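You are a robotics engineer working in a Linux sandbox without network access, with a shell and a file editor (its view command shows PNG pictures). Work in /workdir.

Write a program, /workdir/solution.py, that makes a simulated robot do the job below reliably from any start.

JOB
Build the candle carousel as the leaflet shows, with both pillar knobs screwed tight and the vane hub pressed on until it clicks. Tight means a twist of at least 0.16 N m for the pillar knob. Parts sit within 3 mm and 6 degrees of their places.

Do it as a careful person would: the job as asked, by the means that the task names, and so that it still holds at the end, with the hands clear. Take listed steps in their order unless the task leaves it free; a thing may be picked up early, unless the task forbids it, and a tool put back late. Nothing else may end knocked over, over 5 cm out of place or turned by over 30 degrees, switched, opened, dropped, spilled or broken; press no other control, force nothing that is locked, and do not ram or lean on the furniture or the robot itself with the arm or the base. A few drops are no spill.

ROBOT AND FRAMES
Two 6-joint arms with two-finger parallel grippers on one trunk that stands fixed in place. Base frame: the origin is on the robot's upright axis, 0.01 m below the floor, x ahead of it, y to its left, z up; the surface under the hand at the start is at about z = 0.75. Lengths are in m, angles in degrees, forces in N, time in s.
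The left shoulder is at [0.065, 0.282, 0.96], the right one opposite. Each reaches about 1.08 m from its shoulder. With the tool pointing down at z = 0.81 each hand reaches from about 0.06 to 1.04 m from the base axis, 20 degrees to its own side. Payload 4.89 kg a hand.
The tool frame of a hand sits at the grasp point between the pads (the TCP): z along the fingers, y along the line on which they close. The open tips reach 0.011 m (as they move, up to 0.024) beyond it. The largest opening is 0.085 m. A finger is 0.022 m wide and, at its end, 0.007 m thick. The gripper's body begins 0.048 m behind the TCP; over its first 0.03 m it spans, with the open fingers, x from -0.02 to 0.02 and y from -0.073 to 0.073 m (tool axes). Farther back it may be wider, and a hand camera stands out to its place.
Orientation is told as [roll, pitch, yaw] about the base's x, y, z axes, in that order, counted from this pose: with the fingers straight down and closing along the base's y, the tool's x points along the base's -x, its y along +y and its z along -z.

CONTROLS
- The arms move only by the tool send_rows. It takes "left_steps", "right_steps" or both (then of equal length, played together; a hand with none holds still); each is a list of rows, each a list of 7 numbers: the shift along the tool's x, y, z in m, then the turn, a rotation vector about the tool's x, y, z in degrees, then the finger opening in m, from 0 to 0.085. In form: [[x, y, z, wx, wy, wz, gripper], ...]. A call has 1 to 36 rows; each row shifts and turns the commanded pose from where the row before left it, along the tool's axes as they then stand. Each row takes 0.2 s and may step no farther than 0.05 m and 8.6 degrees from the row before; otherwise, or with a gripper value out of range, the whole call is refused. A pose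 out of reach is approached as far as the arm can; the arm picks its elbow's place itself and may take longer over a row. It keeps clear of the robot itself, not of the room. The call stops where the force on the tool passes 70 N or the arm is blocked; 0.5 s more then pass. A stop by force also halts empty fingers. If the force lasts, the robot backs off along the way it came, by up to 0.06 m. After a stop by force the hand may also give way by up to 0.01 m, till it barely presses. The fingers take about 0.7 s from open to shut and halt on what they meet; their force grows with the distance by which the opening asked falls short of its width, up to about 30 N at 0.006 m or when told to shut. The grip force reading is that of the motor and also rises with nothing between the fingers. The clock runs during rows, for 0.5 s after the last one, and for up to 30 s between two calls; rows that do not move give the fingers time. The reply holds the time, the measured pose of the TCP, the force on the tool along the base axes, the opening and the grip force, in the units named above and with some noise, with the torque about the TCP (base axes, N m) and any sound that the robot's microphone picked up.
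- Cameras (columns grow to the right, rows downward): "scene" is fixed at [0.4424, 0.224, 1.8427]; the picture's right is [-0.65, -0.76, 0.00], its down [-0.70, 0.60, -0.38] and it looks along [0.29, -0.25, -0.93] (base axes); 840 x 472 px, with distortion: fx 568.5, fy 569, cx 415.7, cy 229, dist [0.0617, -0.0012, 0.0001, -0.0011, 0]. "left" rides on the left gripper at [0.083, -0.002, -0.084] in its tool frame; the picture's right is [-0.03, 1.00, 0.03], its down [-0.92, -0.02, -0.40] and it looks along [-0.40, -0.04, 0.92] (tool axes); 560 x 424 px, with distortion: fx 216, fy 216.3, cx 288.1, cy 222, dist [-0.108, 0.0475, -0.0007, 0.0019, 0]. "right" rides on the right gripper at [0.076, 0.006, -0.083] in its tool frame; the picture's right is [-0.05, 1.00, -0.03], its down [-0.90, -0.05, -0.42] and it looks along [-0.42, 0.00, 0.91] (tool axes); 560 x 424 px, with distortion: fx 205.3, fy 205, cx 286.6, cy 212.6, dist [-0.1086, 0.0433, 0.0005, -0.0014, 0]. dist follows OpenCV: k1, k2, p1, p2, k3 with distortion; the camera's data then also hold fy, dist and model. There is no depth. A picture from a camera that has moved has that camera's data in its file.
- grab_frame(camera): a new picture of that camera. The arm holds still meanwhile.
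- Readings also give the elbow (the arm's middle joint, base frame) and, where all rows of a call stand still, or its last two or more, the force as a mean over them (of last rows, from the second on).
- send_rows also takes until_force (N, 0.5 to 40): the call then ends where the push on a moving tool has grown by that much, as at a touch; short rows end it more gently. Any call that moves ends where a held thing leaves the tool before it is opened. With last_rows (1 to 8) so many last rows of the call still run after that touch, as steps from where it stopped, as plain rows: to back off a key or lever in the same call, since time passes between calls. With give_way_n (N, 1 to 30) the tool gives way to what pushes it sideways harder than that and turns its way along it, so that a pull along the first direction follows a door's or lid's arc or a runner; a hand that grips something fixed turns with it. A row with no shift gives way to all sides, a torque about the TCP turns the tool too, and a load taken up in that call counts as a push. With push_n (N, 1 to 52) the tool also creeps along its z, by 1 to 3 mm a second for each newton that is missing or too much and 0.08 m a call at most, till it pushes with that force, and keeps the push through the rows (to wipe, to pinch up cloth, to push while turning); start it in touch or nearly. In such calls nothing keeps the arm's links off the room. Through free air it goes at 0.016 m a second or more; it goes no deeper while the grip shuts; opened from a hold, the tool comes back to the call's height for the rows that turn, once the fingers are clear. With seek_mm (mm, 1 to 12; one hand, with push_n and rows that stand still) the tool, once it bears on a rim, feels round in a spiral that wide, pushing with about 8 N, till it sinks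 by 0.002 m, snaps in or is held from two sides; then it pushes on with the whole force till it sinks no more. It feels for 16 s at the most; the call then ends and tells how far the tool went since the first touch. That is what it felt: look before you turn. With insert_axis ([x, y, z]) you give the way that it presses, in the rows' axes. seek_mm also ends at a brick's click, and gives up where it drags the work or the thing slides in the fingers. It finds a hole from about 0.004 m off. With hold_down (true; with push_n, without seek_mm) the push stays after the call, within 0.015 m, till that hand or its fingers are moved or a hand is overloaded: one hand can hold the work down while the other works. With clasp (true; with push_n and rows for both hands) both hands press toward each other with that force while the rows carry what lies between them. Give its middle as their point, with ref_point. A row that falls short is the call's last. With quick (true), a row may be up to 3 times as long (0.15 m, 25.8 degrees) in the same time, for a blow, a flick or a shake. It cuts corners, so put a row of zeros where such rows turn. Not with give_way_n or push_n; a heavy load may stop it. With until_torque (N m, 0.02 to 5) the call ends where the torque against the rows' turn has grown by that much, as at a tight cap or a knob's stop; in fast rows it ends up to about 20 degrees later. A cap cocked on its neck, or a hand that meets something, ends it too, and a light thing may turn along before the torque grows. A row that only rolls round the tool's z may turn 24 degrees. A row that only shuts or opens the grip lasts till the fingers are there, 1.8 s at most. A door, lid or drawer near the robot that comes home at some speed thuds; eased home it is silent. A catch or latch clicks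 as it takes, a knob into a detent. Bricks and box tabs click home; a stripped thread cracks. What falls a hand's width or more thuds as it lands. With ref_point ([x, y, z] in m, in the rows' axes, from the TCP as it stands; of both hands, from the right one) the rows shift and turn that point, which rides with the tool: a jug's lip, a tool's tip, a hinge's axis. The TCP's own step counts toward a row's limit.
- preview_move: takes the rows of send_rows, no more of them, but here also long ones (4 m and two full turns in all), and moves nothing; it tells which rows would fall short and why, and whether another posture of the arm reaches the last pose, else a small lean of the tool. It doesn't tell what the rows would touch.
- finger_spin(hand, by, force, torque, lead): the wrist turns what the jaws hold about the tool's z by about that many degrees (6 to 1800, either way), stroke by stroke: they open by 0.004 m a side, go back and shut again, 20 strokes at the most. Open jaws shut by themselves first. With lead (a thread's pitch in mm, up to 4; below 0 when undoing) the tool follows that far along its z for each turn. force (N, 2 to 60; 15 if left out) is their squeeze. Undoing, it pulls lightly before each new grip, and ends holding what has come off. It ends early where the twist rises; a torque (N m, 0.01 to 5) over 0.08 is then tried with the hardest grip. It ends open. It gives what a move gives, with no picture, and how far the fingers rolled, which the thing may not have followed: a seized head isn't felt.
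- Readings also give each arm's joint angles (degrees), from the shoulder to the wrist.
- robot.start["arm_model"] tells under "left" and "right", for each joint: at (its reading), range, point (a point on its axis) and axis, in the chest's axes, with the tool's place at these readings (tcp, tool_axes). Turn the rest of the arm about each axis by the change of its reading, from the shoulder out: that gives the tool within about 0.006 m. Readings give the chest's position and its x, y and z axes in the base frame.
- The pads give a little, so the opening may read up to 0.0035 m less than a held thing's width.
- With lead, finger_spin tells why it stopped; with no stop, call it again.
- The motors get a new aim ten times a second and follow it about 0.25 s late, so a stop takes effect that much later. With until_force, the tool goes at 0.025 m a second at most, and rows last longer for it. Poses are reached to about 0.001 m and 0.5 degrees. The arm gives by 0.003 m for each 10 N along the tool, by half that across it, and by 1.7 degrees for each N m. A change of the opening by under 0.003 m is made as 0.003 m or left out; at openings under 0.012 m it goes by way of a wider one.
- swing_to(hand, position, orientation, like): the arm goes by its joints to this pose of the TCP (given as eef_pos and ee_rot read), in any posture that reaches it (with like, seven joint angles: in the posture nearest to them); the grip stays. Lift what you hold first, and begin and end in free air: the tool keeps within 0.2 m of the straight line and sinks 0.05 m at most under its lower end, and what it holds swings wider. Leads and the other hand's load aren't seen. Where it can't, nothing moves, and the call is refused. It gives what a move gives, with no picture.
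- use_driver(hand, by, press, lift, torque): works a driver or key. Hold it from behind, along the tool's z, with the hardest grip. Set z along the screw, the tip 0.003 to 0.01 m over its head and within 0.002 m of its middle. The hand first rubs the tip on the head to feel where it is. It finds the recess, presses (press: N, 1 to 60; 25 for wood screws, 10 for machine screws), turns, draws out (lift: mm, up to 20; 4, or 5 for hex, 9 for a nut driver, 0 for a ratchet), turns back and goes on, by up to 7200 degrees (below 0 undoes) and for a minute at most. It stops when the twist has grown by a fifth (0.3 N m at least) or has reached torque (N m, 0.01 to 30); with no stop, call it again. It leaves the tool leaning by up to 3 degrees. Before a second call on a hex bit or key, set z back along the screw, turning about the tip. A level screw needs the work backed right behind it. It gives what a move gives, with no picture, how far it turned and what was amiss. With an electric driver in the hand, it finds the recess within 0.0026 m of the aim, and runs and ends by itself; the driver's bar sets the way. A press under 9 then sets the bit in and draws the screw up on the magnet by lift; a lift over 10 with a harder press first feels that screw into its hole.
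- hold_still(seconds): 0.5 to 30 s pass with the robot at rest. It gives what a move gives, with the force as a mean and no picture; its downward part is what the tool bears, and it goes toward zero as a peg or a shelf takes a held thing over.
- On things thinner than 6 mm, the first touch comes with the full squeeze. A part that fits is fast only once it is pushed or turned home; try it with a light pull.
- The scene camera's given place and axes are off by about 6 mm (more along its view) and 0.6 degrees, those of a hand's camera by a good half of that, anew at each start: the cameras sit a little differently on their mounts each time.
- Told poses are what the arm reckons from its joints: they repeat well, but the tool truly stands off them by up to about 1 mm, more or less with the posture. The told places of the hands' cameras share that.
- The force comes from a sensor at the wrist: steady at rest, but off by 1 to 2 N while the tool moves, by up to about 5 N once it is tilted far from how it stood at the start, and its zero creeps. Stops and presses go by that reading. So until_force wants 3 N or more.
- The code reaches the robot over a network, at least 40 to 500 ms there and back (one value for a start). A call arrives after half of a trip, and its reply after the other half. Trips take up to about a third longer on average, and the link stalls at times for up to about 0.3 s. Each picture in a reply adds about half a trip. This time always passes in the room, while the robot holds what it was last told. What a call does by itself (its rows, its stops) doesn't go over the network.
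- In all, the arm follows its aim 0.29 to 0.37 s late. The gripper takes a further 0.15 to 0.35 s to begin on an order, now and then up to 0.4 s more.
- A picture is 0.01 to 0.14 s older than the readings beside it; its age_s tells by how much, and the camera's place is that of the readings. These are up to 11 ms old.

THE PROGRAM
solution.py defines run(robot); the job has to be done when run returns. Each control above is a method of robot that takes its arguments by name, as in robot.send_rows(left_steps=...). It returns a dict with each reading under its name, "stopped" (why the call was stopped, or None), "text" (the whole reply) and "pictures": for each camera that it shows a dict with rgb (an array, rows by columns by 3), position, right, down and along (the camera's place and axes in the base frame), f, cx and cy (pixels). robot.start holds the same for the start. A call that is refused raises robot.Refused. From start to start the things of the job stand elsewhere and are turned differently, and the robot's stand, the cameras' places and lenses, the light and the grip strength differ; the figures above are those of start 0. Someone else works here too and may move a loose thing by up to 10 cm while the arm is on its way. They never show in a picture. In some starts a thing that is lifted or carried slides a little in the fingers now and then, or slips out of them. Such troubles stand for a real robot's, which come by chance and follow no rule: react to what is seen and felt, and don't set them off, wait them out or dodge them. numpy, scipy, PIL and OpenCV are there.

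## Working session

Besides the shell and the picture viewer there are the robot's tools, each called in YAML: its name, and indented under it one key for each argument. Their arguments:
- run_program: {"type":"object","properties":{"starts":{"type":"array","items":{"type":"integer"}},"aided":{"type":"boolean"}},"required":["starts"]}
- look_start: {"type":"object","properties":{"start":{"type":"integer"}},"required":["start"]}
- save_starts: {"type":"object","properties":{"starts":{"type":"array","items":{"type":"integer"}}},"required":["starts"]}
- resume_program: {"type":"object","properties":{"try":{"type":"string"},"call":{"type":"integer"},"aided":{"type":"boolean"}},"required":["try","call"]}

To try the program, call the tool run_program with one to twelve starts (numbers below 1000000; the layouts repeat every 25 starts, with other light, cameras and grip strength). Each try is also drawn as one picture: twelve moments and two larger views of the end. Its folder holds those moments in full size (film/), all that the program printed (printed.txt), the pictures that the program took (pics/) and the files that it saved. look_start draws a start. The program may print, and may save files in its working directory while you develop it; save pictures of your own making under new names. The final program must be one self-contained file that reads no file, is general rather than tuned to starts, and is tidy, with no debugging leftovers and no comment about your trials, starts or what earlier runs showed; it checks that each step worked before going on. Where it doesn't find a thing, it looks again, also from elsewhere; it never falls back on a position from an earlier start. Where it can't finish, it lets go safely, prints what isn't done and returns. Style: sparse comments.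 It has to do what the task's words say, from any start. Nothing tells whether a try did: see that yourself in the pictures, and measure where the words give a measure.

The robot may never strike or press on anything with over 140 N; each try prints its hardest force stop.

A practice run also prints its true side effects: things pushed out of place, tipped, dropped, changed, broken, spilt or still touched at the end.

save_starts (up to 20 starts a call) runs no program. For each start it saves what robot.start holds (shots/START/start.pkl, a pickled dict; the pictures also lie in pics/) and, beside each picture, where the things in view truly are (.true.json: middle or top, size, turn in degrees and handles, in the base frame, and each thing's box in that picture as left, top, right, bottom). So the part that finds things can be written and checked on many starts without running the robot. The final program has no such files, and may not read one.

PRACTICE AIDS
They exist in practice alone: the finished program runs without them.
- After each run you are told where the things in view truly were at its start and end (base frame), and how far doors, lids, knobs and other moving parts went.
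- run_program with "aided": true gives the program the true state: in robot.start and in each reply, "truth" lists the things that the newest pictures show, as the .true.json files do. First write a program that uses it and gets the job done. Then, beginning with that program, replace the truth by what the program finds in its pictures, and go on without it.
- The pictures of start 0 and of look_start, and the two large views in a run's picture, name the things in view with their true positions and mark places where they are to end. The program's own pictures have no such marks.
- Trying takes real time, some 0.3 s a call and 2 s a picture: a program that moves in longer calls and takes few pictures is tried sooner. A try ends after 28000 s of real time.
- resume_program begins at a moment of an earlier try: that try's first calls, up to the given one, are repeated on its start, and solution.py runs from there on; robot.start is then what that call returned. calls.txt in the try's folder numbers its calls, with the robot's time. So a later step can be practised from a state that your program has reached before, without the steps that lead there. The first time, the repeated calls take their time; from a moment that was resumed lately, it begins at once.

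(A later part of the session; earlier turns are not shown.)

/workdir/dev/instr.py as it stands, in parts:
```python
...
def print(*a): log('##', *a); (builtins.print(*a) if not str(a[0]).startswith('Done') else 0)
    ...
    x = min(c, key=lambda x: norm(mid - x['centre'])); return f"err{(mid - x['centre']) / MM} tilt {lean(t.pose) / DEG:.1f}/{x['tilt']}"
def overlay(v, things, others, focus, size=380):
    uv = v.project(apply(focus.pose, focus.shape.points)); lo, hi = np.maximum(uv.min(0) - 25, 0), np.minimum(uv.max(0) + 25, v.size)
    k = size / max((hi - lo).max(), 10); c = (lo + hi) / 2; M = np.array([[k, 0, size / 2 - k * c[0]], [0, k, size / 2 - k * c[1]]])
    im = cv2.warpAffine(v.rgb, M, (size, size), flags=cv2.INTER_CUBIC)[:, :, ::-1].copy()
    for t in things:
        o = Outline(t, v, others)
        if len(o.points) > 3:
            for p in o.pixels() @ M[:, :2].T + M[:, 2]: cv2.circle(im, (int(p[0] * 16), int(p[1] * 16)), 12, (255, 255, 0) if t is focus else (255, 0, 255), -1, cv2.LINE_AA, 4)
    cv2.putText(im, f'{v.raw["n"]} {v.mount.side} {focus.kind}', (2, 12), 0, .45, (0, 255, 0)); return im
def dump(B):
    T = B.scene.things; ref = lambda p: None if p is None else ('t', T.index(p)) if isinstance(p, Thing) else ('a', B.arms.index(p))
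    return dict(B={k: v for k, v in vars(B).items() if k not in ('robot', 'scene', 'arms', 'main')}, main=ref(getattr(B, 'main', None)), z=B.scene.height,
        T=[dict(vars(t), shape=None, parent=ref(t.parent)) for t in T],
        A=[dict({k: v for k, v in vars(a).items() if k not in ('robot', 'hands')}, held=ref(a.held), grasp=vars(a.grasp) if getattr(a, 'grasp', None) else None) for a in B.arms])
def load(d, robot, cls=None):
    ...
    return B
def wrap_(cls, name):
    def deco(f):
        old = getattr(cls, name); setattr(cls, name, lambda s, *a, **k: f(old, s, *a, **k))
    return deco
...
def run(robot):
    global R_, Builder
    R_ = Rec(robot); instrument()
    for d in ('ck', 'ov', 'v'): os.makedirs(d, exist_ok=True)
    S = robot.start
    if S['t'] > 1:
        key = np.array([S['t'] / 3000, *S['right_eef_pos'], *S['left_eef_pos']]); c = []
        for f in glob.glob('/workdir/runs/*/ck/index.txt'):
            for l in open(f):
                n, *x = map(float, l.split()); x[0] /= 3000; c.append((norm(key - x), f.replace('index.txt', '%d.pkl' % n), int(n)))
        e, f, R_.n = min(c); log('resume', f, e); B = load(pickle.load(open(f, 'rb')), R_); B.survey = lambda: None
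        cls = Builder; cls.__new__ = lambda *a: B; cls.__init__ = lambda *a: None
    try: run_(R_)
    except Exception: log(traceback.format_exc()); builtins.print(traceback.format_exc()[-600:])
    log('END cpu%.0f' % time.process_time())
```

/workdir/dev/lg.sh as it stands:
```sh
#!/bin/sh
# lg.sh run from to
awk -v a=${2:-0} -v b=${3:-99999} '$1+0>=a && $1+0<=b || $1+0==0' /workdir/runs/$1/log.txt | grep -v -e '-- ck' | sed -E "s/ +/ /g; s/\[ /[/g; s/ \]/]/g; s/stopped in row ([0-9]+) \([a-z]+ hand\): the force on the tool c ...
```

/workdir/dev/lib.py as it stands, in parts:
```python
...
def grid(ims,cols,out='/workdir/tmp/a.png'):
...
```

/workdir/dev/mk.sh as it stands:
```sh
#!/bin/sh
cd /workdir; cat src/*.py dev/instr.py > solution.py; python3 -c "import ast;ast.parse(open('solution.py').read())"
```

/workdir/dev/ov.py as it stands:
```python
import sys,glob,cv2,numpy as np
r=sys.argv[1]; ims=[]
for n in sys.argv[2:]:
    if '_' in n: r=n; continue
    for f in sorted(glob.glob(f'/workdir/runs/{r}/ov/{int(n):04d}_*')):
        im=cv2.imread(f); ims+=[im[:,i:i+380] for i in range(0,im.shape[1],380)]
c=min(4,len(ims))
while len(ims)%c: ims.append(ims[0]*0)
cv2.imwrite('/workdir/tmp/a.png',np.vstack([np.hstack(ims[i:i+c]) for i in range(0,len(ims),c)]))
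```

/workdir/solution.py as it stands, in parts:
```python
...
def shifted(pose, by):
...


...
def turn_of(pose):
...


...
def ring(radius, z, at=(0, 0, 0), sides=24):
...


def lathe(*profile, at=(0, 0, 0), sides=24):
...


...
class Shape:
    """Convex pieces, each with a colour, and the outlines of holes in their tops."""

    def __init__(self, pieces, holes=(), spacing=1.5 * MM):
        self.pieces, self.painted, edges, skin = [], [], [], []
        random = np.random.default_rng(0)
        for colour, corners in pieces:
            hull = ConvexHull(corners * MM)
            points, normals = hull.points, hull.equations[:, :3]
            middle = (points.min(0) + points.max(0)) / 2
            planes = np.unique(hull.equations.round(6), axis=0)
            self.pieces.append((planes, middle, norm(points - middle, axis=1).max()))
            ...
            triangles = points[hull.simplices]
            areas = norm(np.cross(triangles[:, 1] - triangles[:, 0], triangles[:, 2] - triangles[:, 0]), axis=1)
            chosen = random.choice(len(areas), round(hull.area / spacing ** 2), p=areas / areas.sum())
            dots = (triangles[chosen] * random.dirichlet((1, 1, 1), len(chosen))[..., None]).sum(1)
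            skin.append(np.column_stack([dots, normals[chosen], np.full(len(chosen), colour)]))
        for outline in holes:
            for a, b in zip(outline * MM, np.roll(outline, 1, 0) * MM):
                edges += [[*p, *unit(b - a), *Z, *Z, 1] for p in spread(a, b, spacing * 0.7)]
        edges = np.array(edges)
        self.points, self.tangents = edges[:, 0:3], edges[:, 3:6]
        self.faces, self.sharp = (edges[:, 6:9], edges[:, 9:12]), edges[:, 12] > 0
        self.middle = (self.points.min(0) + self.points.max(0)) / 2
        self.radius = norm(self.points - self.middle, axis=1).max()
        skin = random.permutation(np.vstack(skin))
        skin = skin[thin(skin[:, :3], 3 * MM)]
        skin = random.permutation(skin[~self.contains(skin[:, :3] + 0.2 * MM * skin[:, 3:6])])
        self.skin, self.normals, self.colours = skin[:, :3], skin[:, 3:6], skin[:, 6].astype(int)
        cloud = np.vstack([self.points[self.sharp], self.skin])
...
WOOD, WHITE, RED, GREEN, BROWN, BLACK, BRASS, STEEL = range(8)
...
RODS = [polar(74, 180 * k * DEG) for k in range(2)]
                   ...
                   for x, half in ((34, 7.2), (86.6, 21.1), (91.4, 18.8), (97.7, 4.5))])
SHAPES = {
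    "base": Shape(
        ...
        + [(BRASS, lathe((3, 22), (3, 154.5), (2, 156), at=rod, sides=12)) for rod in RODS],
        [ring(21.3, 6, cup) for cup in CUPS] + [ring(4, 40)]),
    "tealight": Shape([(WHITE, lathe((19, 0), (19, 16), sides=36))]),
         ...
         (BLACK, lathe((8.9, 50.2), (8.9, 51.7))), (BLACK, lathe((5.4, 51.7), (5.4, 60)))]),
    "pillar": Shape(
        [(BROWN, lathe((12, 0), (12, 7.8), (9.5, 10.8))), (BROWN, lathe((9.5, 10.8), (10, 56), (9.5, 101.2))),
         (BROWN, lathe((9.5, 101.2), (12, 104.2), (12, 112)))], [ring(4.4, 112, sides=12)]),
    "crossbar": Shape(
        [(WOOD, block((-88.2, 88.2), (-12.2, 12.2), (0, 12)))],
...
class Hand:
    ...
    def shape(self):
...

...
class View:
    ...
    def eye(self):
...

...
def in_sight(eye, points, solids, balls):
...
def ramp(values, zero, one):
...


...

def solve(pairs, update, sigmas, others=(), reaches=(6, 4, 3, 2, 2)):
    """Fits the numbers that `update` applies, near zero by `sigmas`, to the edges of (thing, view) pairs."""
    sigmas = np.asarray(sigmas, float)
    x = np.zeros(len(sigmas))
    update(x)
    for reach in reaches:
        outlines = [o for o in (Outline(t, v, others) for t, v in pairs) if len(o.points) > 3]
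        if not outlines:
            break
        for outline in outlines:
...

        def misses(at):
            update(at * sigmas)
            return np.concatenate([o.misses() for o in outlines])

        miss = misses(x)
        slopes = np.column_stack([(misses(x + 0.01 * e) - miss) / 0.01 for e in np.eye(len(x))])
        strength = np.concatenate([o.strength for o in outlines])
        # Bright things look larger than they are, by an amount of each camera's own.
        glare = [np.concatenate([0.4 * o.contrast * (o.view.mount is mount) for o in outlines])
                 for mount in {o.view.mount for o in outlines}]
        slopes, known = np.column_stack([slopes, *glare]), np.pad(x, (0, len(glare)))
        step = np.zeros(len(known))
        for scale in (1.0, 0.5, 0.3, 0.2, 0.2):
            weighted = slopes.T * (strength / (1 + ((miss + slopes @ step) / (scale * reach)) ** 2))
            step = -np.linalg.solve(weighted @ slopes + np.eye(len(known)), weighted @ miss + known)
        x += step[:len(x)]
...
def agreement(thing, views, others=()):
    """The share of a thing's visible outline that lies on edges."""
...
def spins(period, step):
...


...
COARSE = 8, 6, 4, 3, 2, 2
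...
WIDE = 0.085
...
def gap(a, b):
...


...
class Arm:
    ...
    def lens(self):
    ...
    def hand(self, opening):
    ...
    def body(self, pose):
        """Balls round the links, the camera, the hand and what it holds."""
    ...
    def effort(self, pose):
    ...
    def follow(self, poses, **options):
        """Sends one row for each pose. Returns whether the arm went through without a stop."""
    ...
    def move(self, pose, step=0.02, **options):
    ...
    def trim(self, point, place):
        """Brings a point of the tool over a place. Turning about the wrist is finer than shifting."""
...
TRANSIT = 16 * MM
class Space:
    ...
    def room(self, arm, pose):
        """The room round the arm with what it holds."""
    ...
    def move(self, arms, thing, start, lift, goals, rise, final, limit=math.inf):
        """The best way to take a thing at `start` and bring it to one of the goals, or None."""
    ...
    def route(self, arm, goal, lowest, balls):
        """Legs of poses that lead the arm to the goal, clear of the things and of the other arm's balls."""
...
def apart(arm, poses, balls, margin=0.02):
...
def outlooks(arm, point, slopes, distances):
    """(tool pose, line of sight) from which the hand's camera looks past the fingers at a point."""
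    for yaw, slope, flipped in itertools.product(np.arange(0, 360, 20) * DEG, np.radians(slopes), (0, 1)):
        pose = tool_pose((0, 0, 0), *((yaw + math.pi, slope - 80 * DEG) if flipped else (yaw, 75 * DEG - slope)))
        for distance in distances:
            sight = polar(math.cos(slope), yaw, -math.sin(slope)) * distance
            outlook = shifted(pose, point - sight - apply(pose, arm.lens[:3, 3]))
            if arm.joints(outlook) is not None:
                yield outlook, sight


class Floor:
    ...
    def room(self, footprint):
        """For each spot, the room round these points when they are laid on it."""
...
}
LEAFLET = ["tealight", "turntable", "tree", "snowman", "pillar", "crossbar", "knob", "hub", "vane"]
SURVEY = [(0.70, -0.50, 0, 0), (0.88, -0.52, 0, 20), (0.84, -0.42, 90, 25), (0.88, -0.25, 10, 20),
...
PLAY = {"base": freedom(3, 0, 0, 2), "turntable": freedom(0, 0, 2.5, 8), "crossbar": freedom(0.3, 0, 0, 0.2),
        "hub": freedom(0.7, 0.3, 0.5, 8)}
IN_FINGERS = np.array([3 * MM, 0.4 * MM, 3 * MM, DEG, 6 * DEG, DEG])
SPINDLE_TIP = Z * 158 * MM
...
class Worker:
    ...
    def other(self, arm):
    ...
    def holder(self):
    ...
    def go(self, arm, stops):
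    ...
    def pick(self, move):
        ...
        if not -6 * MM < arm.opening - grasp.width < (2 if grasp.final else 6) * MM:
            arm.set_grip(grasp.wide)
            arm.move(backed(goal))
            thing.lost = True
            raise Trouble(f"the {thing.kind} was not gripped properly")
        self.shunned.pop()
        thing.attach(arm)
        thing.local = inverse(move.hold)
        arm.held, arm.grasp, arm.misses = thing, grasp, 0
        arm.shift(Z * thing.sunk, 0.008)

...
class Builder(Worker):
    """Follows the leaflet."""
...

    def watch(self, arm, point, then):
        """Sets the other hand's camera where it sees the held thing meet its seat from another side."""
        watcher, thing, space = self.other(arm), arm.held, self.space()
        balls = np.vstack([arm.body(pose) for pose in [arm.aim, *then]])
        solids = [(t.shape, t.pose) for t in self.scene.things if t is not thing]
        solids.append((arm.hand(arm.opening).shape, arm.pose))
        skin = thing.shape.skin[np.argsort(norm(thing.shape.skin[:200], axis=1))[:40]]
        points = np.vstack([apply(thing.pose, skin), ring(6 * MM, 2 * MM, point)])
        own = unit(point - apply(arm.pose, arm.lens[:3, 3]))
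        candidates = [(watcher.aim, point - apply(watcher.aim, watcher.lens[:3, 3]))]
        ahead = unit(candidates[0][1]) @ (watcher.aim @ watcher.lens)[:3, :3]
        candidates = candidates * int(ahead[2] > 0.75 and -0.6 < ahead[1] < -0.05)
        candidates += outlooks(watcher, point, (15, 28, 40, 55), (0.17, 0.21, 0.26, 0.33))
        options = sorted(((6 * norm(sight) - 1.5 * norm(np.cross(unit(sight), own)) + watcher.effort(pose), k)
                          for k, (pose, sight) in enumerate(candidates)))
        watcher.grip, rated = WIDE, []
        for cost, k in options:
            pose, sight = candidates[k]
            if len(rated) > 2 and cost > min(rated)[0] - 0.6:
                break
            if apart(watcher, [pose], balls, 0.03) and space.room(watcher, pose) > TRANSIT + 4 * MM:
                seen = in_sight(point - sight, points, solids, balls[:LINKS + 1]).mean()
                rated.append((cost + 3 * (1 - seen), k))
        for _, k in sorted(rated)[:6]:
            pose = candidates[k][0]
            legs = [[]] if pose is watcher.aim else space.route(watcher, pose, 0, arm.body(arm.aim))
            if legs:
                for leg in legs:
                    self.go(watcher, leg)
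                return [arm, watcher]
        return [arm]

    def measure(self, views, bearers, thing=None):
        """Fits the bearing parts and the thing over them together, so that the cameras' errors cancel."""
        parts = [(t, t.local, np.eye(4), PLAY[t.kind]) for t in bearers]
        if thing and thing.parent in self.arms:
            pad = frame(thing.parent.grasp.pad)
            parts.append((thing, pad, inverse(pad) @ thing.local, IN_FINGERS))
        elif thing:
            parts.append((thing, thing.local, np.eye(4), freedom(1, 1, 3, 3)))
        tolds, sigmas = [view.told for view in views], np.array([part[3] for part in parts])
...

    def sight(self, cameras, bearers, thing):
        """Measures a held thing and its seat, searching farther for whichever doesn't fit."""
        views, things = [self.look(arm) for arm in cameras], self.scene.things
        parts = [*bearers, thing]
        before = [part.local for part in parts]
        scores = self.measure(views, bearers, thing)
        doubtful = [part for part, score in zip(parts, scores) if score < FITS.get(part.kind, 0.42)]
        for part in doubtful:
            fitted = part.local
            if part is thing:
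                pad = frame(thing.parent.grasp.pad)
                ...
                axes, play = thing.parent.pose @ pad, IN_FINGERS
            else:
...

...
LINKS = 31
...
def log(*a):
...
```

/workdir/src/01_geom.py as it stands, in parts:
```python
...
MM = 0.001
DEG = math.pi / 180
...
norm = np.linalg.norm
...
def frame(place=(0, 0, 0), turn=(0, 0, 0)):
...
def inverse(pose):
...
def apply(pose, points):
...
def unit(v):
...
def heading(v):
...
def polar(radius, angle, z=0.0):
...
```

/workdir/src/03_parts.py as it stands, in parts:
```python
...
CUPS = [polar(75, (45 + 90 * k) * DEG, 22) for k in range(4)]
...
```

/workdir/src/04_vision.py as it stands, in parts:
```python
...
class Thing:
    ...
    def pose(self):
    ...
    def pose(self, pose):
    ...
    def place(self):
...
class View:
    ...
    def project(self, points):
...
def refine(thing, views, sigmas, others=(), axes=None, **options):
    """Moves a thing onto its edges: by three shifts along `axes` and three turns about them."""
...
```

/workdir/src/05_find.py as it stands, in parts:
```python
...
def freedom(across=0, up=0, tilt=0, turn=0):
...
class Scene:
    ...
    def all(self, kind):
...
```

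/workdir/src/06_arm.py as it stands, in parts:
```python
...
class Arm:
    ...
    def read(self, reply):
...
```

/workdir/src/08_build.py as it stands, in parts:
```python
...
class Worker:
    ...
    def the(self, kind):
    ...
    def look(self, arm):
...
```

View /workdir/tmp/a.png

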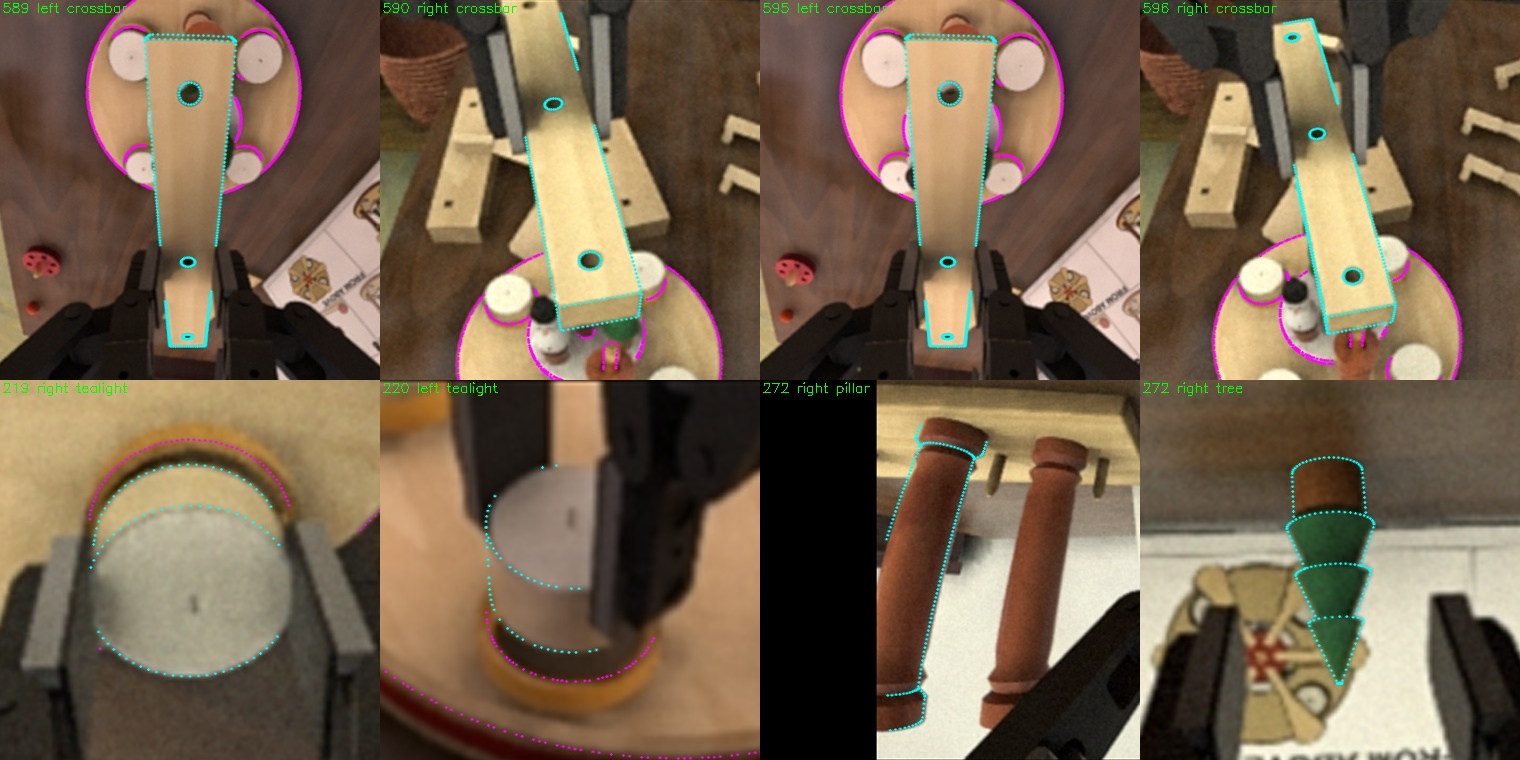

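```bash
cd /workdir/dev; cat >> lib.py <<'EOF'
_s=open('/workdir/dev/instr.py').read(); exec(_s[_s.index('TN = '):_s.index('def overlay')]); exec(_s[_s.index('def dump'):_s.index('def wrap_')])
exec(_s[_s.index('def overlay'):_s.index('def dump')].replace('def overlay','def ovl'))
def saved(run,*ns,cls=None):
    raw=[pickle.load(open(f'/workdir/runs/{run}/v/{n}.pkl','rb')) for n in ns]; B=load(raw[-1][2],None,cls); V=[]
    for pic,side,_ in raw:
        pic['rgb']=cv2.imdecode(pic['rgb'],1); a=B.arms[side=='left']; a.picture=lambda:pic; v=B.look(a); v.raw=pic; V.append(v); del a.picture
    return B,V
EOF
cat > t1.py <<'EOF'
exec(open('lib.py').read())
ims=[]
def rect(v,t,r0,z0,z1,k):
    e=apply(inverse(t.pose),v.eye); side=unit(np.cross(Z,e)); R,Zs=np.meshgrid(np.arange(-r0,r0,1/k),np.arange(z1,z0,-1/k))
    im=cv2.remap(v.rgb,np.float32(v.project(apply(t.pose,(R[...,None]*side+Zs[...,None]*Z)*MM))),None,cv2.INTER_CUBIC)[:,:,::-1].copy()
    for z in range(0,z1,5):
        for r in(-12,-10,-8,8,10,12): cv2.circle(im,(int((r+r0)*k),int((z1-z)*k)),1,(255,255,0) if z%10 else (0,255,0),-1)
    print(e/MM); return im
for run,n in (('027_start114',523),('027_start114',534),('027_start114',558),('027_start114',569),('027_start102',489),('027_start102',527)):
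    B,V=saved(run,n); P=B.scene.all('pillar'); t=min(P,key=lambda t:(t.parent is None,norm(t.middle-V[0].eye))); refine(t,V,freedom(2,2,1,0),B.scene.things); ims.append(rect(V[0],t,16,-4,116,7))
B,V=saved('027_start114',272); t=max(B.scene.all('pillar'),key=lambda t:t.place[1]); refine(t,V,freedom(2,2,1,0),B.scene.things); ims.append(rect(V[0],t,16,-4,116,7))
grid(ims,7)
EOF
python3 t1.py
```

```text
[  85.925  -135.372   126.9938]
[  87.7532 -141.18    259.4695]
[-135.9178  210.315    66.3226]
[-137.1401  208.0106  201.9906]
[ 77.2234 162.7019 234.8247]
[ 81.2167  26.4607 271.9357]
[-122.1974  103.0033   65.4541]
```

View /workdir/tmp/a.png

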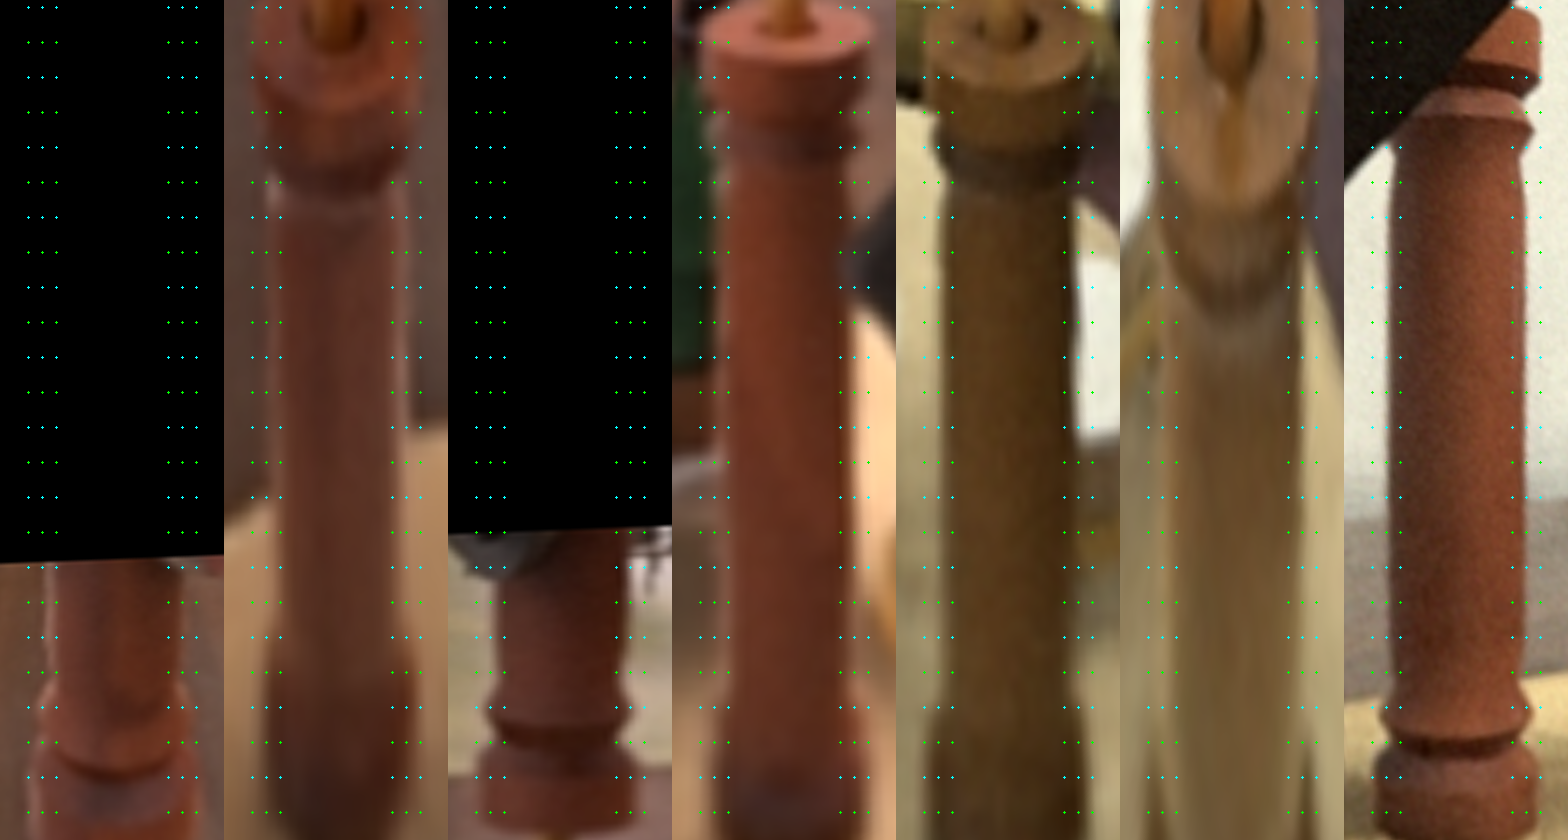

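```bash
cd /workdir/dev; cat > t1.py <<'EOF'
exec(open('lib.py').read())
ims=[]
for run,n,j in (('027_start114',48,0),('027_start114',48,1),('027_start114',122,0),('027_start114',187,0),('027_start114',188,0),('027_start114',233,0)):
    B,V=saved(run,n); v=V[0]; b=B.the('base'); c=sorted(CUPS,key=lambda c:norm(apply(b.pose,c*MM)-v.eye))[j]; k=7
    e=apply(inverse(b.pose),v.eye)/MM-c; A=b.pose@frame(c*MM,Z*heading(e)); print(norm(e[:2]),e[2]-6)
    Ys,Xs=np.meshgrid(np.arange(-32,32,1/k),np.arange(-32,32,1/k))
    im=cv2.remap(v.rgb,np.float32(v.project(apply(A,np.dstack([Xs,Ys,Xs*0+6])*MM))),None,cv2.INTER_CUBIC)[:,:,::-1].copy()
    for r in(19,21,23,25):
        for a in range(0,360,15): cv2.circle(im,tuple(((polar(r,a*DEG)[:2]+32)*k).astype(int).tolist()),1,(255,255,0),-1)
    ims.append(im)
grid(ims,3)
EOF
python3 t1.py
```

```text
20.414704850731205 127.4852297686684
94.524858068931 127.4852297686684
47.66122177476307 166.67719027129127
85.86624242187439 169.74161718931893
231.5515568340009 86.28016425669962
197.9174364851418 167.49952551011552
```

View /workdir/tmp/a.png

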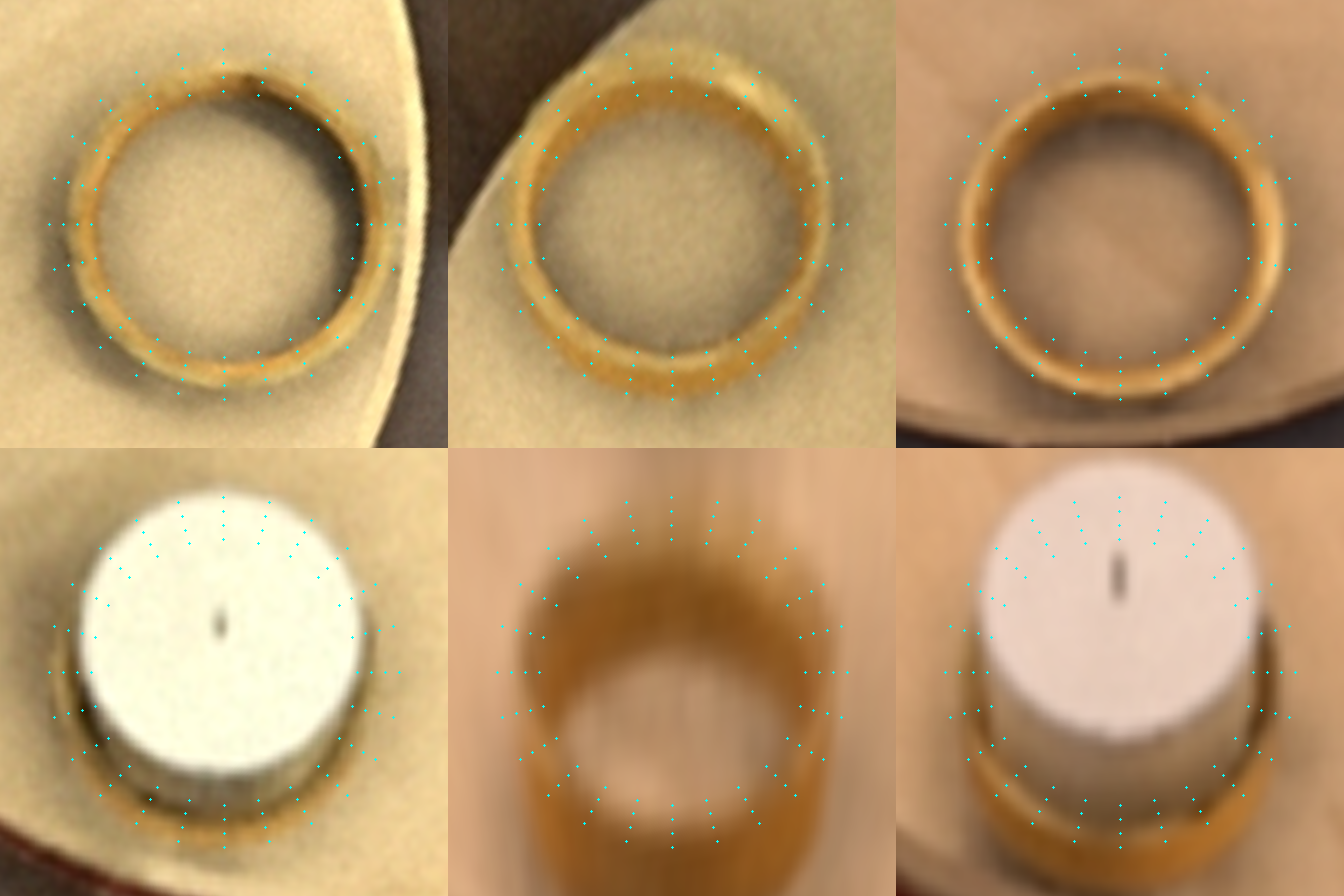

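```bash
cd /workdir; python3 - <<'EOF'
def sub(p,*pairs):
    s=open(p).read()
    for a,b in pairs:
        assert s.count(a)==1,(p,a,s.count(a)); s=s.replace(a,b)
    open(p,'w').write(s)
import inspect
open('dev/ed.py','w').write('''def sub(p,*pairs):
    import glob; p=glob.glob('/workdir/'+p+'*')[0]; s=open(p).read()
    for x in pairs:
        if len(x)==3:
            assert s.count(x[0])==1,(p,x[0],s.count(x[0])); a=s.index(x[0]); b=s.index(x[1],a+1) if x[1] else len(s); s=s[:a]+x[2]+s[b:]
        else:
            assert s.count(x[0])==1,(p,x[0],s.count(x[0])); s=s.replace(*x)
    open(p,'w').write(s)
''')
exec(open('dev/ed.py').read())
sub('src/02',('"""Convex pieces, each with a colour, and the outlines of holes in their tops."""','"""Convex pieces, each with a colour; the outlines of holes in their tops; and low walls on them."""'),
('holes=(), spacing','holes=(), walls=(), spacing'),
('        edges = np.array(edges)\n','''        for outline, height in walls:
            for a, b in zip(outline * MM, np.roll(outline, -1, 0) * MM):
                face = np.cross(unit(b - a), Z)
                edges += [[*p + Z * z, *unit(b - a), *shown, *shown, 1]
                          for p in spread(a, b, spacing) for z, shown in ((0, face), (height * MM, -face))]
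        edges = np.array(edges)
'''))
sub('src/03',('[ring(21.3, 6, cup) for cup in CUPS] + [ring(4, 40)]),','[ring(4, 40)], [(wall, 5.5) for cup in CUPS for wall in (ring(23.1, 0, cup), ring(19.9, 0, cup)[::-1])]),'),
('    "pillar": Shape(','    "crossbar"','''    "pillar": Shape(
        [(BROWN, lathe(*[(r, abs(end - z)) for r, z in profile])) for end in (0, 112) for profile in PILLAR_END]
        + [(BROWN, lathe((9, 18), (9.7, 56), (9, 94)))], [ring(4.4, 112, sides=12)]),
'''),('SHAPES = {','PILLAR_END = [(11.8, 0), (11.8, 7.3), (8.8, 10.6)], [(8.8, 10.6), (10.9, 14), (9, 18)]\nSHAPES = {'))
sub('src/04',('reaches=(6, 4, 3, 2, 2)):\n    """Fits the numbers','reaches=(6, 4, 3, 2, 2), focus=None):\n    """Fits the numbers'),
('''        # Bright things''','''        if focus is not None:
            points = np.vstack([apply(o.thing.pose, o.points) for o in outlines])
            strength = strength * 2 / (1 + (cdist(points, focus).min(1) / 0.05) ** 2)
        # Bright things'''))
sub('src/07',('slope - 80 * DEG','slope - 92 * DEG'))
sub('src/08',('    def watch(','    def sight(','''    def watch(self, arm, point, then):
        """Sets the other hand's camera where it sees the held thing meet its seat from the side."""
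        watcher, thing, space = self.other(arm), arm.held, self.space()
        balls = np.vstack([arm.body(pose) for pose in [arm.aim, *then]])
        low = shifted(arm.pose, -Z * 0.012)
        solids = [(t.shape, low @ t.local if t is thing else t.pose) for t in self.scene.things]
        solids.append((arm.hand(arm.opening).shape, low))
        chosen = np.argsort(norm(thing.shape.skin[:200], axis=1))[:90]
        skin = apply(low @ thing.local, thing.shape.skin[chosen] + 2 * MM * thing.shape.normals[chosen])
        seat = ring(6 * MM, (3 if thing.kind in PLUGS else -4) * MM, point)
        candidates = [(watcher.aim, point - apply(watcher.aim, watcher.lens[:3, 3]))]
        ahead = unit(candidates[0][1]) @ (watcher.aim @ watcher.lens)[:3, :3]
        candidates = candidates * int(ahead[2] > 0.85 and -0.4 < ahead[1] < -0.05)
        candidates += outlooks(watcher, point, (8, 18, 28, 40, 55), (0.17, 0.21, 0.26, 0.33))
        options = sorted((6 * norm(sight) - 2 * min(0.8, abs(unit(sight) @ low[:3, 1])) + watcher.effort(pose), k)
                         for k, (pose, sight) in enumerate(candidates))
        watcher.grip, rated = WIDE, []
        for cost, k in options:
            pose, sight = candidates[k]
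            if len(rated) > 3 and cost > min(rated)[0]:
                break
            if apart(watcher, [pose], balls, 0.03) and space.room(watcher, pose) > TRANSIT + 4 * MM:
                seen = [in_sight(point - sight, points, solids, balls[:LINKS + 1]).mean() for points in (skin, seat)]
                rated.append((cost + ramp(seen[0], 0.3, 0) + 1.5 * ramp(seen[1], 0.6, 0), k))
        for _, k in sorted(rated)[:6]:
            pose = candidates[k][0]
            legs = [[]] if pose is watcher.aim else space.route(watcher, pose, 0, arm.body(arm.aim))
            if legs:
                for leg in legs:
                    self.go(watcher, leg)
                return [arm, watcher]
        return [arm]

    def measure(self, views, bearers, thing=None):
        """Fits the bearing parts and the thing over them together, so that the cameras' errors cancel."""
        parts = [(t, t.local, np.eye(4), PLAY[t.kind]) for t in bearers]
        if thing and thing.parent in self.arms:
            pad, hold = frame(thing.parent.grasp.pad), thing.parent.hold
            slide = inverse(pad) @ thing.local @ hold @ pad
            slide = frame(slide[:3, 3] * (1, 0, 1), turn_of(slide) * Y)
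            parts.append((thing, pad, slide @ inverse(hold @ pad), IN_FINGERS))
        elif thing:
            parts.append((thing, thing.local, np.eye(4), freedom(1, 1, 3, 3)))
        tolds, sigmas = [view.told for view in views], np.array([part[3] for part in parts])

        def update(x):
            changes = np.zeros(sigmas.shape)
            changes[sigmas > 0] = x[3 * len(views):]
            for view, told, shift in zip(views, tolds, x[:3 * len(views)].reshape(-1, 3)):
                view.told = shifted(told, shift)
            for (part, before, after, _), change in zip(parts, changes):
                part.local = before @ frame(change[:3], change[3:]) @ after

        pairs = [(part[0], view) for part in parts for view in views]
        focus = thing and apply(thing.pose, np.array([Z * 0] + RODS * (thing.kind == "crossbar")) * MM)
        solve(pairs, update, [0.7 * MM] * 3 * len(views) + [*sigmas[sigmas > 0]], self.scene.things, COARSE, focus)
        return [agreement(part[0], views, self.scene.things) for part in parts]

'''),('arm.held, arm.grasp, arm.misses = thing, grasp, 0','arm.held, arm.grasp, arm.hold, arm.misses = thing, grasp, move.hold, 0'),
('LEAFLET = [','PLUGS = "tealight", "turntable", "vane"\nLEAFLET = ['))
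EOF
cat > dev/x1.py <<'EOF'
def build(s):
    arm=s.holder(); t=arm.held; arm.hold=arm.grasp.pose if norm(turn_of(t.local@arm.grasp.pose))<1 else frame(turn=Z*math.pi)@arm.grasp.pose
    base,tt=s.the('base'),s.the('turntable'); seat=min([frame(Z*.134)@q for q in spins(360,180)],key=lambda q:gap(base.pose@q,t.pose)[1])
    T=lambda: base.pose@seat
    def over(h,aside=0):
        arm.move(shifted(T(),Z*h+aside)@inverse(t.local),.004); arm.trim(t.local[:3,3],T()[:3,3]+aside)
    def st(tag): log(tag,'rel',apply(inverse(T()),t.place)/MM,turn_of(inverse(T())@t.pose)/DEG,'F',arm.force,'aim-pose',(arm.aim-arm.pose)[:3,3]/MM)
    over(.064); pose=T()@inverse(t.local); cams=s.watch(arm,T()[:3,3]+Z*.046,[pose])
    s.sight(cams,[base,tt],t); over(.051); s.sight(cams,[base,tt],t)
    tip=(apply(tt.pose,SPINDLE_TIP)-T()[:3,3])*(1,1,0); log('tip',tip/MM)
    over(.048,tip); arm.shift(-Z*.018,.002,until_force=6); st('sp'); over(.028); s.sight(cams,[base,tt],t); over(.024)
    for k in range(9):
        arm.shift(-Z*.001); st('step')
        if arm.force[2]>12: break
    arm.shift(Z*.012,.004)
    for off in ((0,0,0),(.0015,0,0),(0,.0025,0)):
        s.sight(cams,[base,tt],t); over(.024,np.array(off)); arm.shift(-Z*.008,.001,until_force=4); st('touch')
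        arm.follow([arm.aim]*2,push_n=8,seek_mm=4,insert_axis=(-arm.aim[2,:3]).tolist()); log([l for l in arm.text.split('\n') if not l.startswith(('left','right','chest'))]); st('seek')
        arm.shift(Z*(T()[2,3]+.028-t.place[2]),.004)
    for off in ((0,0,0),(.001,0,0),(0,.0015,0)):
        s.sight(cams,[base,tt],t); over(.024,np.array(off)); arm.shift(-Z*.008,.001,until_force=4); st('touch')
        arm.shift(-Z*.005,.001,give_way_n=1.5); st('give'); arm.shift(-Z*.005,.001,give_way_n=1.5,until_force=10); st('give')
        arm.shift(Z*(T()[2,3]+.028-t.place[2]),.004)
Builder.build=build
EOF
sh dev/mk.sh; cat dev/x1.py >> solution.py
```

```text
(no output)
```

resume_program:
  try: "027_start114"
  call: 647
  aided: true

```text
start 114: the program ran to its end; ended at 981 s after 9 calls; force stops 0; side effects: whirl bridge is still touched; picture: runs/028_start114/film.png
truly, at the start (base frame, m): carousel base middle [0.831, -0.042, 0.826], turned -109.0 degrees; turntable middle [0.884, -0.435, 0.839], turned -18.0 degrees; snowman middle [0.725, -0.346, 0.778], turned -45.0 degrees; fir tree middle [0.976, -0.182, 0.778], turned -177.0 degrees; fir tree middle [0.671, -0.456, 0.778], turned -126.0 degrees; pillar middle [0.926, -0.287, 0.816], turned -66.0 degrees; pillar middle [0.903, -0.322, 0.816], turned 146.0 degrees; crossbar middle [0.636, -0.055, 0.754], turned 80.0 degrees; vane middle [0.703, 0.398, 0.754], turned 145.0 degrees; vane middle [0.679, 0.188, 0.769], turned 4.0 degrees; vane middle [0.724, 0.119, 0.754], turned -97.0 degrees; vane middle [0.975, 0.369, 0.754], turned 45.0 degrees; vane middle [0.947, 0.245, 0.754], turned -8.0 degrees; vane middle [0.945, 0.167, 0.754], turned -15.0 degrees; cream tealight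 middle [0.675, -0.392, 0.756], turned -68.0 degrees; cream tealight middle [0.822, -0.261, 0.756], turned 167.0 degrees
truly, at the end (base frame, m): carousel base middle [0.787, -0.031, 0.826], turned -73.0 degrees; turntable middle [0.787, -0.031, 0.849], turned -162.0 degrees; snowman middle [0.769, -0.05, 0.83], turned 4.0 degrees; fir tree middle [0.814, -0.036, 0.83], turned 23.0 degrees; fir tree middle [0.779, -0.005, 0.83], turned 178.0 degrees; pillar middle [0.809, -0.101, 0.826], turned 77.0 degrees; pillar middle [0.766, 0.041, 0.826], turned 111.0 degrees; crossbar middle [0.786, -0.03, 0.952], turned 104.0 degrees; vane middle [0.703, 0.398, 0.754], turned 145.0 degrees; vane middle [0.679, 0.188, 0.769], turned 4.0 degrees; vane middle [0.724, 0.119, 0.754], turned -97.0 degrees; vane middle [0.975, 0.369, 0.754], turned 45.0 degrees; vane middle [0.947, 0.245, 0.754], turned -8.0 degrees; vane middle [0.945, 0.167, 0.754], turned -15.0 degrees; cream tealight middle [0.822, 0.036, 0.778], turned 54.0 degrees; cream tealight middle [0.72, 0.004, 0.778], turned 157.0 degrees
"solution.py", line 1897, in <lambda>
    old = getattr(cls, name); setattr(cls, name, lambda s, *a, **k: f(old, s, *a, **k))
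                                                                    ~^^^^^^^^^^^^^^^^^
  File "solution.py", line 1904, in _
    v = old(s, arm); pickle.dump((dict(v.raw, rgb=cv2.imencode('.png', v.rgb)[1]), arm.side, dump(s)), open(f'v/{v.raw["n"]}.pkl', 'wb')); return v
                     ~~~~~~~~~~~^^^^^^^^^^^^^^^^^^^^^^^^^^^^^^^^^^^^^^^^^^^^^^^^^^^^^^^^^^^^^^^^^^^^^^^^^^^^^^^^^^^^^^^^^^^^^^^^^^^^^^^^^
AttributeError: Can't get local object 'run.<locals>.<lambda>'
```

```bash
cd /workdir; sed -i "s/not in ('robot', 'scene', 'arms', 'main')/not in ('robot', 'scene', 'arms', 'main', 'survey')/; s/builtins.print(traceback.format_exc()\[-600:\])/builtins.print(traceback.format_exc().split('\\\\n')[-2])/" dev/instr.py; sh dev/mk.sh; cat dev/x1.py >> solution.py
```

```text
(no output)
```

resume_program:
  try: "027_start114"
  call: 647
  aided: true

```text
start 114: the program ran to its end; ended at 1102 s after 87 calls; force stops 0; side effects: whirl bridge is still touched; picture: runs/029_start114/film.png
truly, at the start (base frame, m): carousel base middle [0.831, -0.042, 0.826], turned -109.0 degrees; turntable middle [0.884, -0.435, 0.839], turned -18.0 degrees; snowman middle [0.725, -0.346, 0.778], turned -45.0 degrees; fir tree middle [0.976, -0.182, 0.778], turned -177.0 degrees; fir tree middle [0.671, -0.456, 0.778], turned -126.0 degrees; pillar middle [0.926, -0.287, 0.816], turned -66.0 degrees; pillar middle [0.903, -0.322, 0.816], turned 146.0 degrees; crossbar middle [0.636, -0.055, 0.754], turned 80.0 degrees; vane middle [0.703, 0.398, 0.754], turned 145.0 degrees; vane middle [0.679, 0.188, 0.769], turned 4.0 degrees; vane middle [0.724, 0.119, 0.754], turned -97.0 degrees; vane middle [0.975, 0.369, 0.754], turned 45.0 degrees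; vane middle [0.947, 0.245, 0.754], turned -8.0 degrees; vane middle [0.945, 0.167, 0.754], turned -15.0 degrees; cream tealight middle [0.675, -0.392, 0.756], turned -68.0 degrees; cream tealight middle [0.822, -0.261, 0.756], turned 167.0 degrees
truly, at the end (base frame, m): carousel base middle [0.782, -0.029, 0.826], turned -72.0 degrees; turntable middle [0.782, -0.029, 0.849], turned -162.0 degrees; snowman middle [0.764, -0.049, 0.83], turned 4.0 degrees; fir tree middle [0.808, -0.034, 0.83], turned 23.0 degrees; fir tree middle [0.773, -0.003, 0.83], turned 178.0 degrees; pillar middle [0.804, -0.099, 0.826], turned 77.0 degrees; pillar middle [0.76, 0.042, 0.826], turned 111.0 degrees; crossbar middle [0.781, -0.028, 0.91], turned 108.0 degrees; vane middle [0.703, 0.398, 0.754], turned 145.0 degrees; vane middle [0.679, 0.188, 0.769], turned 4.0 degrees; vane middle [0.724, 0.119, 0.754], turned -97.0 degrees; vane middle [0.975, 0.369, 0.754], turned 45.0 degrees; vane middle [0.947, 0.245, 0.754], turned -8.0 degrees; vane middle [0.945, 0.167, 0.754], turned -15.0 degrees; cream tealight middle [0.816, 0.038, 0.778], turned 55.0 degrees; cream tealight middle [0.715, 0.005, 0.778], turned 157.0 degrees
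```

```bash
cd /workdir; r=$(ls runs | tail -1); sh dev/lg.sh $r | cut -c1-330; python3 dev/ov.py $r $(ls runs/$r/ov | head -4 | cut -c1-4)
```

```text
647 resume /workdir/runs/027_start114/ck/647.pkl .00029999999999998084
657 m2 base .77 d[.8 -.2 0] r[0 0 2.1] err[.4 -.7 -.4] | turntable .57 d[0 0 0] r[1.9 .9 -3.2] err[2.7 1.1 -.5] tilt 2.1/0 | crossbar .74 d[.1 -.3 .6] r[1.9 .3 -.2] err[.5 -1.8 -.5] tilt 1.4/1
661 m2 base .77 d[-.3 -.2 0] err[.1 -.9 -.4] | turntable .64 d[0 0 0] r[-1.3 -.3 -.5] err[.8 -.1 -.4] tilt .8/0 | crossbar .78 d[-.6 .3 .2] r[-.3 0 0] err[.9 -1.3 -.6] tilt .6/1
661 tip [1.3 1.7 0]
664 sp rel [1.1 -1.5 29.7] [-.6 .1 -.3] F [.3 -.7 -.5] aim-pose [1.4 -.2 .5]
670 m2 base .80 d[.3 .3 0] r[0 0 1] err[.4 -.7 -.4] | turntable .66 d[0 0 0] r[-.6 -.6 .6] err[-.5 -.8 -.4] tilt .2/0 | crossbar .74 d[.3 -.1 -.2] r[-.4 -.1 .1] err[.2 -2 0] tilt 1.0/1
673 step rel [.3 .2 22] [-.2 .1 -.2] F [-.1 -.3 -.3] aim-pose [1.1 -.9 1.2]
674 step rel [.3 .2 22] [-.2 .1 -.2] F [0 -.2 -.4] aim-pose [1.1 -.9 .2]
675 step rel [.2 .1 20.3] [-.2 .1 -.2] F [0 -.2 -.4] aim-pose [.9 -.8 .9]
676 step rel [0 .1 18.8] [-.2 .1 -.2] F [.3 -.3 -.5] aim-pose [.9 -.6 1.4]
677 step rel [0 0 18.9] [-.2 .1 -.2] F [.1 -.1 -.4] aim-pose [.8 -.6 .3]
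678 step rel [0 0 17.9] [-.2 .1 -.2] F [.3 -.3 -.4] aim-pose [.8 -.6 .3]
679 step rel [-.1 .2 16.7] [-.2 .1 -.2] F [.5 -.2 -.5] aim-pose [1 -.5 .5]
680 step rel [0 .1 15.9] [-.2 .1 -.2] F [.3 -.5 -.7] aim-pose [.9 -.6 .3]
681 step rel [-.1 .3 14.4] [-.2 .1 -.2] F [.7 -.6 -.3] aim-pose [1.1 -.5 .8]
684 m2 base .79 d[-.1 0 0] err[.3 -.7 -.4] | turntable .66 d[0 0 0] r[.2 0 1] err[-.4 -.8 -.4] tilt .3/0 | crossbar .76 d[0 .1 .1] r[.1 -.1 0] err[.2 -1.9 -.6] tilt .2/0
687 touch rel [-.1 .4 15.2] [-.1 .2 -.2] F [.6 0 -.3] aim-pose [1.3 -.2 .9]
688 send l {'push_n': 8, 'seek_mm': 4, 'insert_axis': [.19699709677872748, -.009901704768733215, .9803540687442601]} F [8.1 -1.1 6.9] g24.1 
688 ['t: 1031.3', 'the left tool went since the first touch: [-.0056, .0009, .0001]']
688 seek rel [2.3 4.7 -.3] [-1 .7 -.2] F [8.1 -1.1 6.9] aim-pose [0 0 0]
691 m2 base .79 d[-5.7 1.8 0] err[-.4 -.9 -.4] | turntable .54 d[0 0 0] r[2.1 2 -1.2] err[3.9 1.5 -.5] tilt 3.0/1 | crossbar .75 d[0 .1 -.8] r[-.3 .6 .3] err[.1 -1.5 -.4] tilt .6/0
695 touch rel [-.6 -1.3 12.4] [.2 .3 -.2] F [-3 -1.8 1.5] aim-pose [3 0 3.8]
696 send l {'push_n': 8, 'seek_mm': 4, 'insert_axis': [.20792479393754754, -.011815335576172292, .9780734522065563]} F [.2 -.4 .4] g24.1 stopped in row 2 (left hand): it sank and bears again, or is held from two sides; the commanded pose is now the measured one 
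696 ['t: 1045.1', 'the left tool went since the first touch: [-.0011, -.0008, -.012]', 'stopped in row 2 (left hand): it sank and bears again, or is held from two sides; the commanded pose is now the measured one']
696 seek rel [-1 -.5 -.2] [-.7 -.1 .6] F [.2 -.4 .4] aim-pose [0 0 0]
699 m2 base .77 d[-.1 -.2 0] err[-.6 -1.1 -.4] | turntable .57 d[0 0 0] r[-.1 -1.1 -.3] err[2.1 .7 -.5] tilt 2.3/0 | crossbar .77 d[.3 .1 .1] r[.3 -.1 0] err[.1 -1.8 .2] tilt .4/0
704 send l {uf4} F [.4 -.5 -.4] g24.1 STOP6
704 touch rel [2.8 -1.4 21.7] [-.3 .1 0] F [.4 -.5 -.4] aim-pose [.2 .4 0]
705 send l {'push_n': 8, 'seek_mm': 4, 'insert_axis': [.19859054399124462, -.007901058315820407, .9800506972166038]} F [.3 -.4 .1] g24.1 stopped in row 2 (left hand): it sank and bears again, or is held from two sides; the commanded pose is now the measured one 
705 ['t: 1061.6', 'the left tool went since the first touch: [.0001, -.0031, -.0223]', 'stopped in row 2 (left hand): it sank and bears again, or is held from two sides; the commanded pose is now the measured one']
705 seek rel [-.9 -.6 -.4] [-.4 1.9 -.7] F [.3 -.4 .1] aim-pose [0 0 0]
708 m2 base .78 d[.1 0 0] err[-.5 -1.1 -.4] | turntable .62 d[0 0 0] r[-2 -.9 .7] err[-.1 -1.3 -.4] tilt .3/0 | crossbar .78 d[.1 -.1 -.2] r[-.1 1.8 -.4] err[.3 -1.1 0] tilt .4/0
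711 touch rel [.6 -.2 15.3] [.3 -.1 -.1] F [.2 -.3 -.7] aim-pose [-.2 -.2 .6]
712 give rel [.4 .1 11.6] [.3 0 -.1] F [-.4 .3 2.5] aim-pose [0 0 0]
713 send l {'give_way_n': 1.5, uf10} F [.6 -.3 .9] g24.1 STOP6
713 give rel [.4 .1 11.6] [-.1 -.2 -.1] F [.6 -.3 .9] aim-pose [0 0 0]
716 m2 base .78 d[0 .1 0] err[-.5 -1 -.4] | turntable .61 d[0 0 0] r[0 .2 .5] err[-.2 -1 -.4] tilt .2/0 | crossbar .79 d[-.2 .1 0] r[0 -.2 .1] err[.5 -1.6 -.7] tilt .1/0
721 touch rel [.1 -.1 15.4] [.2 -.3 .1] F [.3 -.3 -.2] aim-pose [.1 .5 .4]
722 give rel [-.2 -.4 10.9] [.2 -.3 .1] F [.2 -.2 -.6] aim-pose [0 0 0]
723 give rel [-.3 -.4 6] [.2 -.3 .1] F [.4 -.4 -.5] aim-pose [0 0 0]
726 m2 base .74 d[0 0 0] r[0 0 .7] err[-.5 -1.1 -.4] | turntable .61 d[0 0 0] r[0 0 .7] err[-.2 -1 -.4] tilt .2/0 | crossbar .79 d[.3 0 0] r[-.2 0 0] err[.8 -1.7 -.8] tilt .3/0
731 touch rel [.5 -.4 15.5] [.2 .3 -.1] F [.4 -.3 -.4] aim-pose [-.2 -.5 .7]
732 give rel [.4 -.3 11.7] [.1 .2 -.1] F [.6 -.5 1.6] aim-pose [0 0 0]
733 send l {'give_way_n': 1.5, uf10} F [-.2 -.4 10.9] g24.1 
733 give rel [.4 -.3 11.6] [0 .2 -.2] F [-.2 -.4 10.9] aim-pose [0 0 0]
734 END cpu4
```

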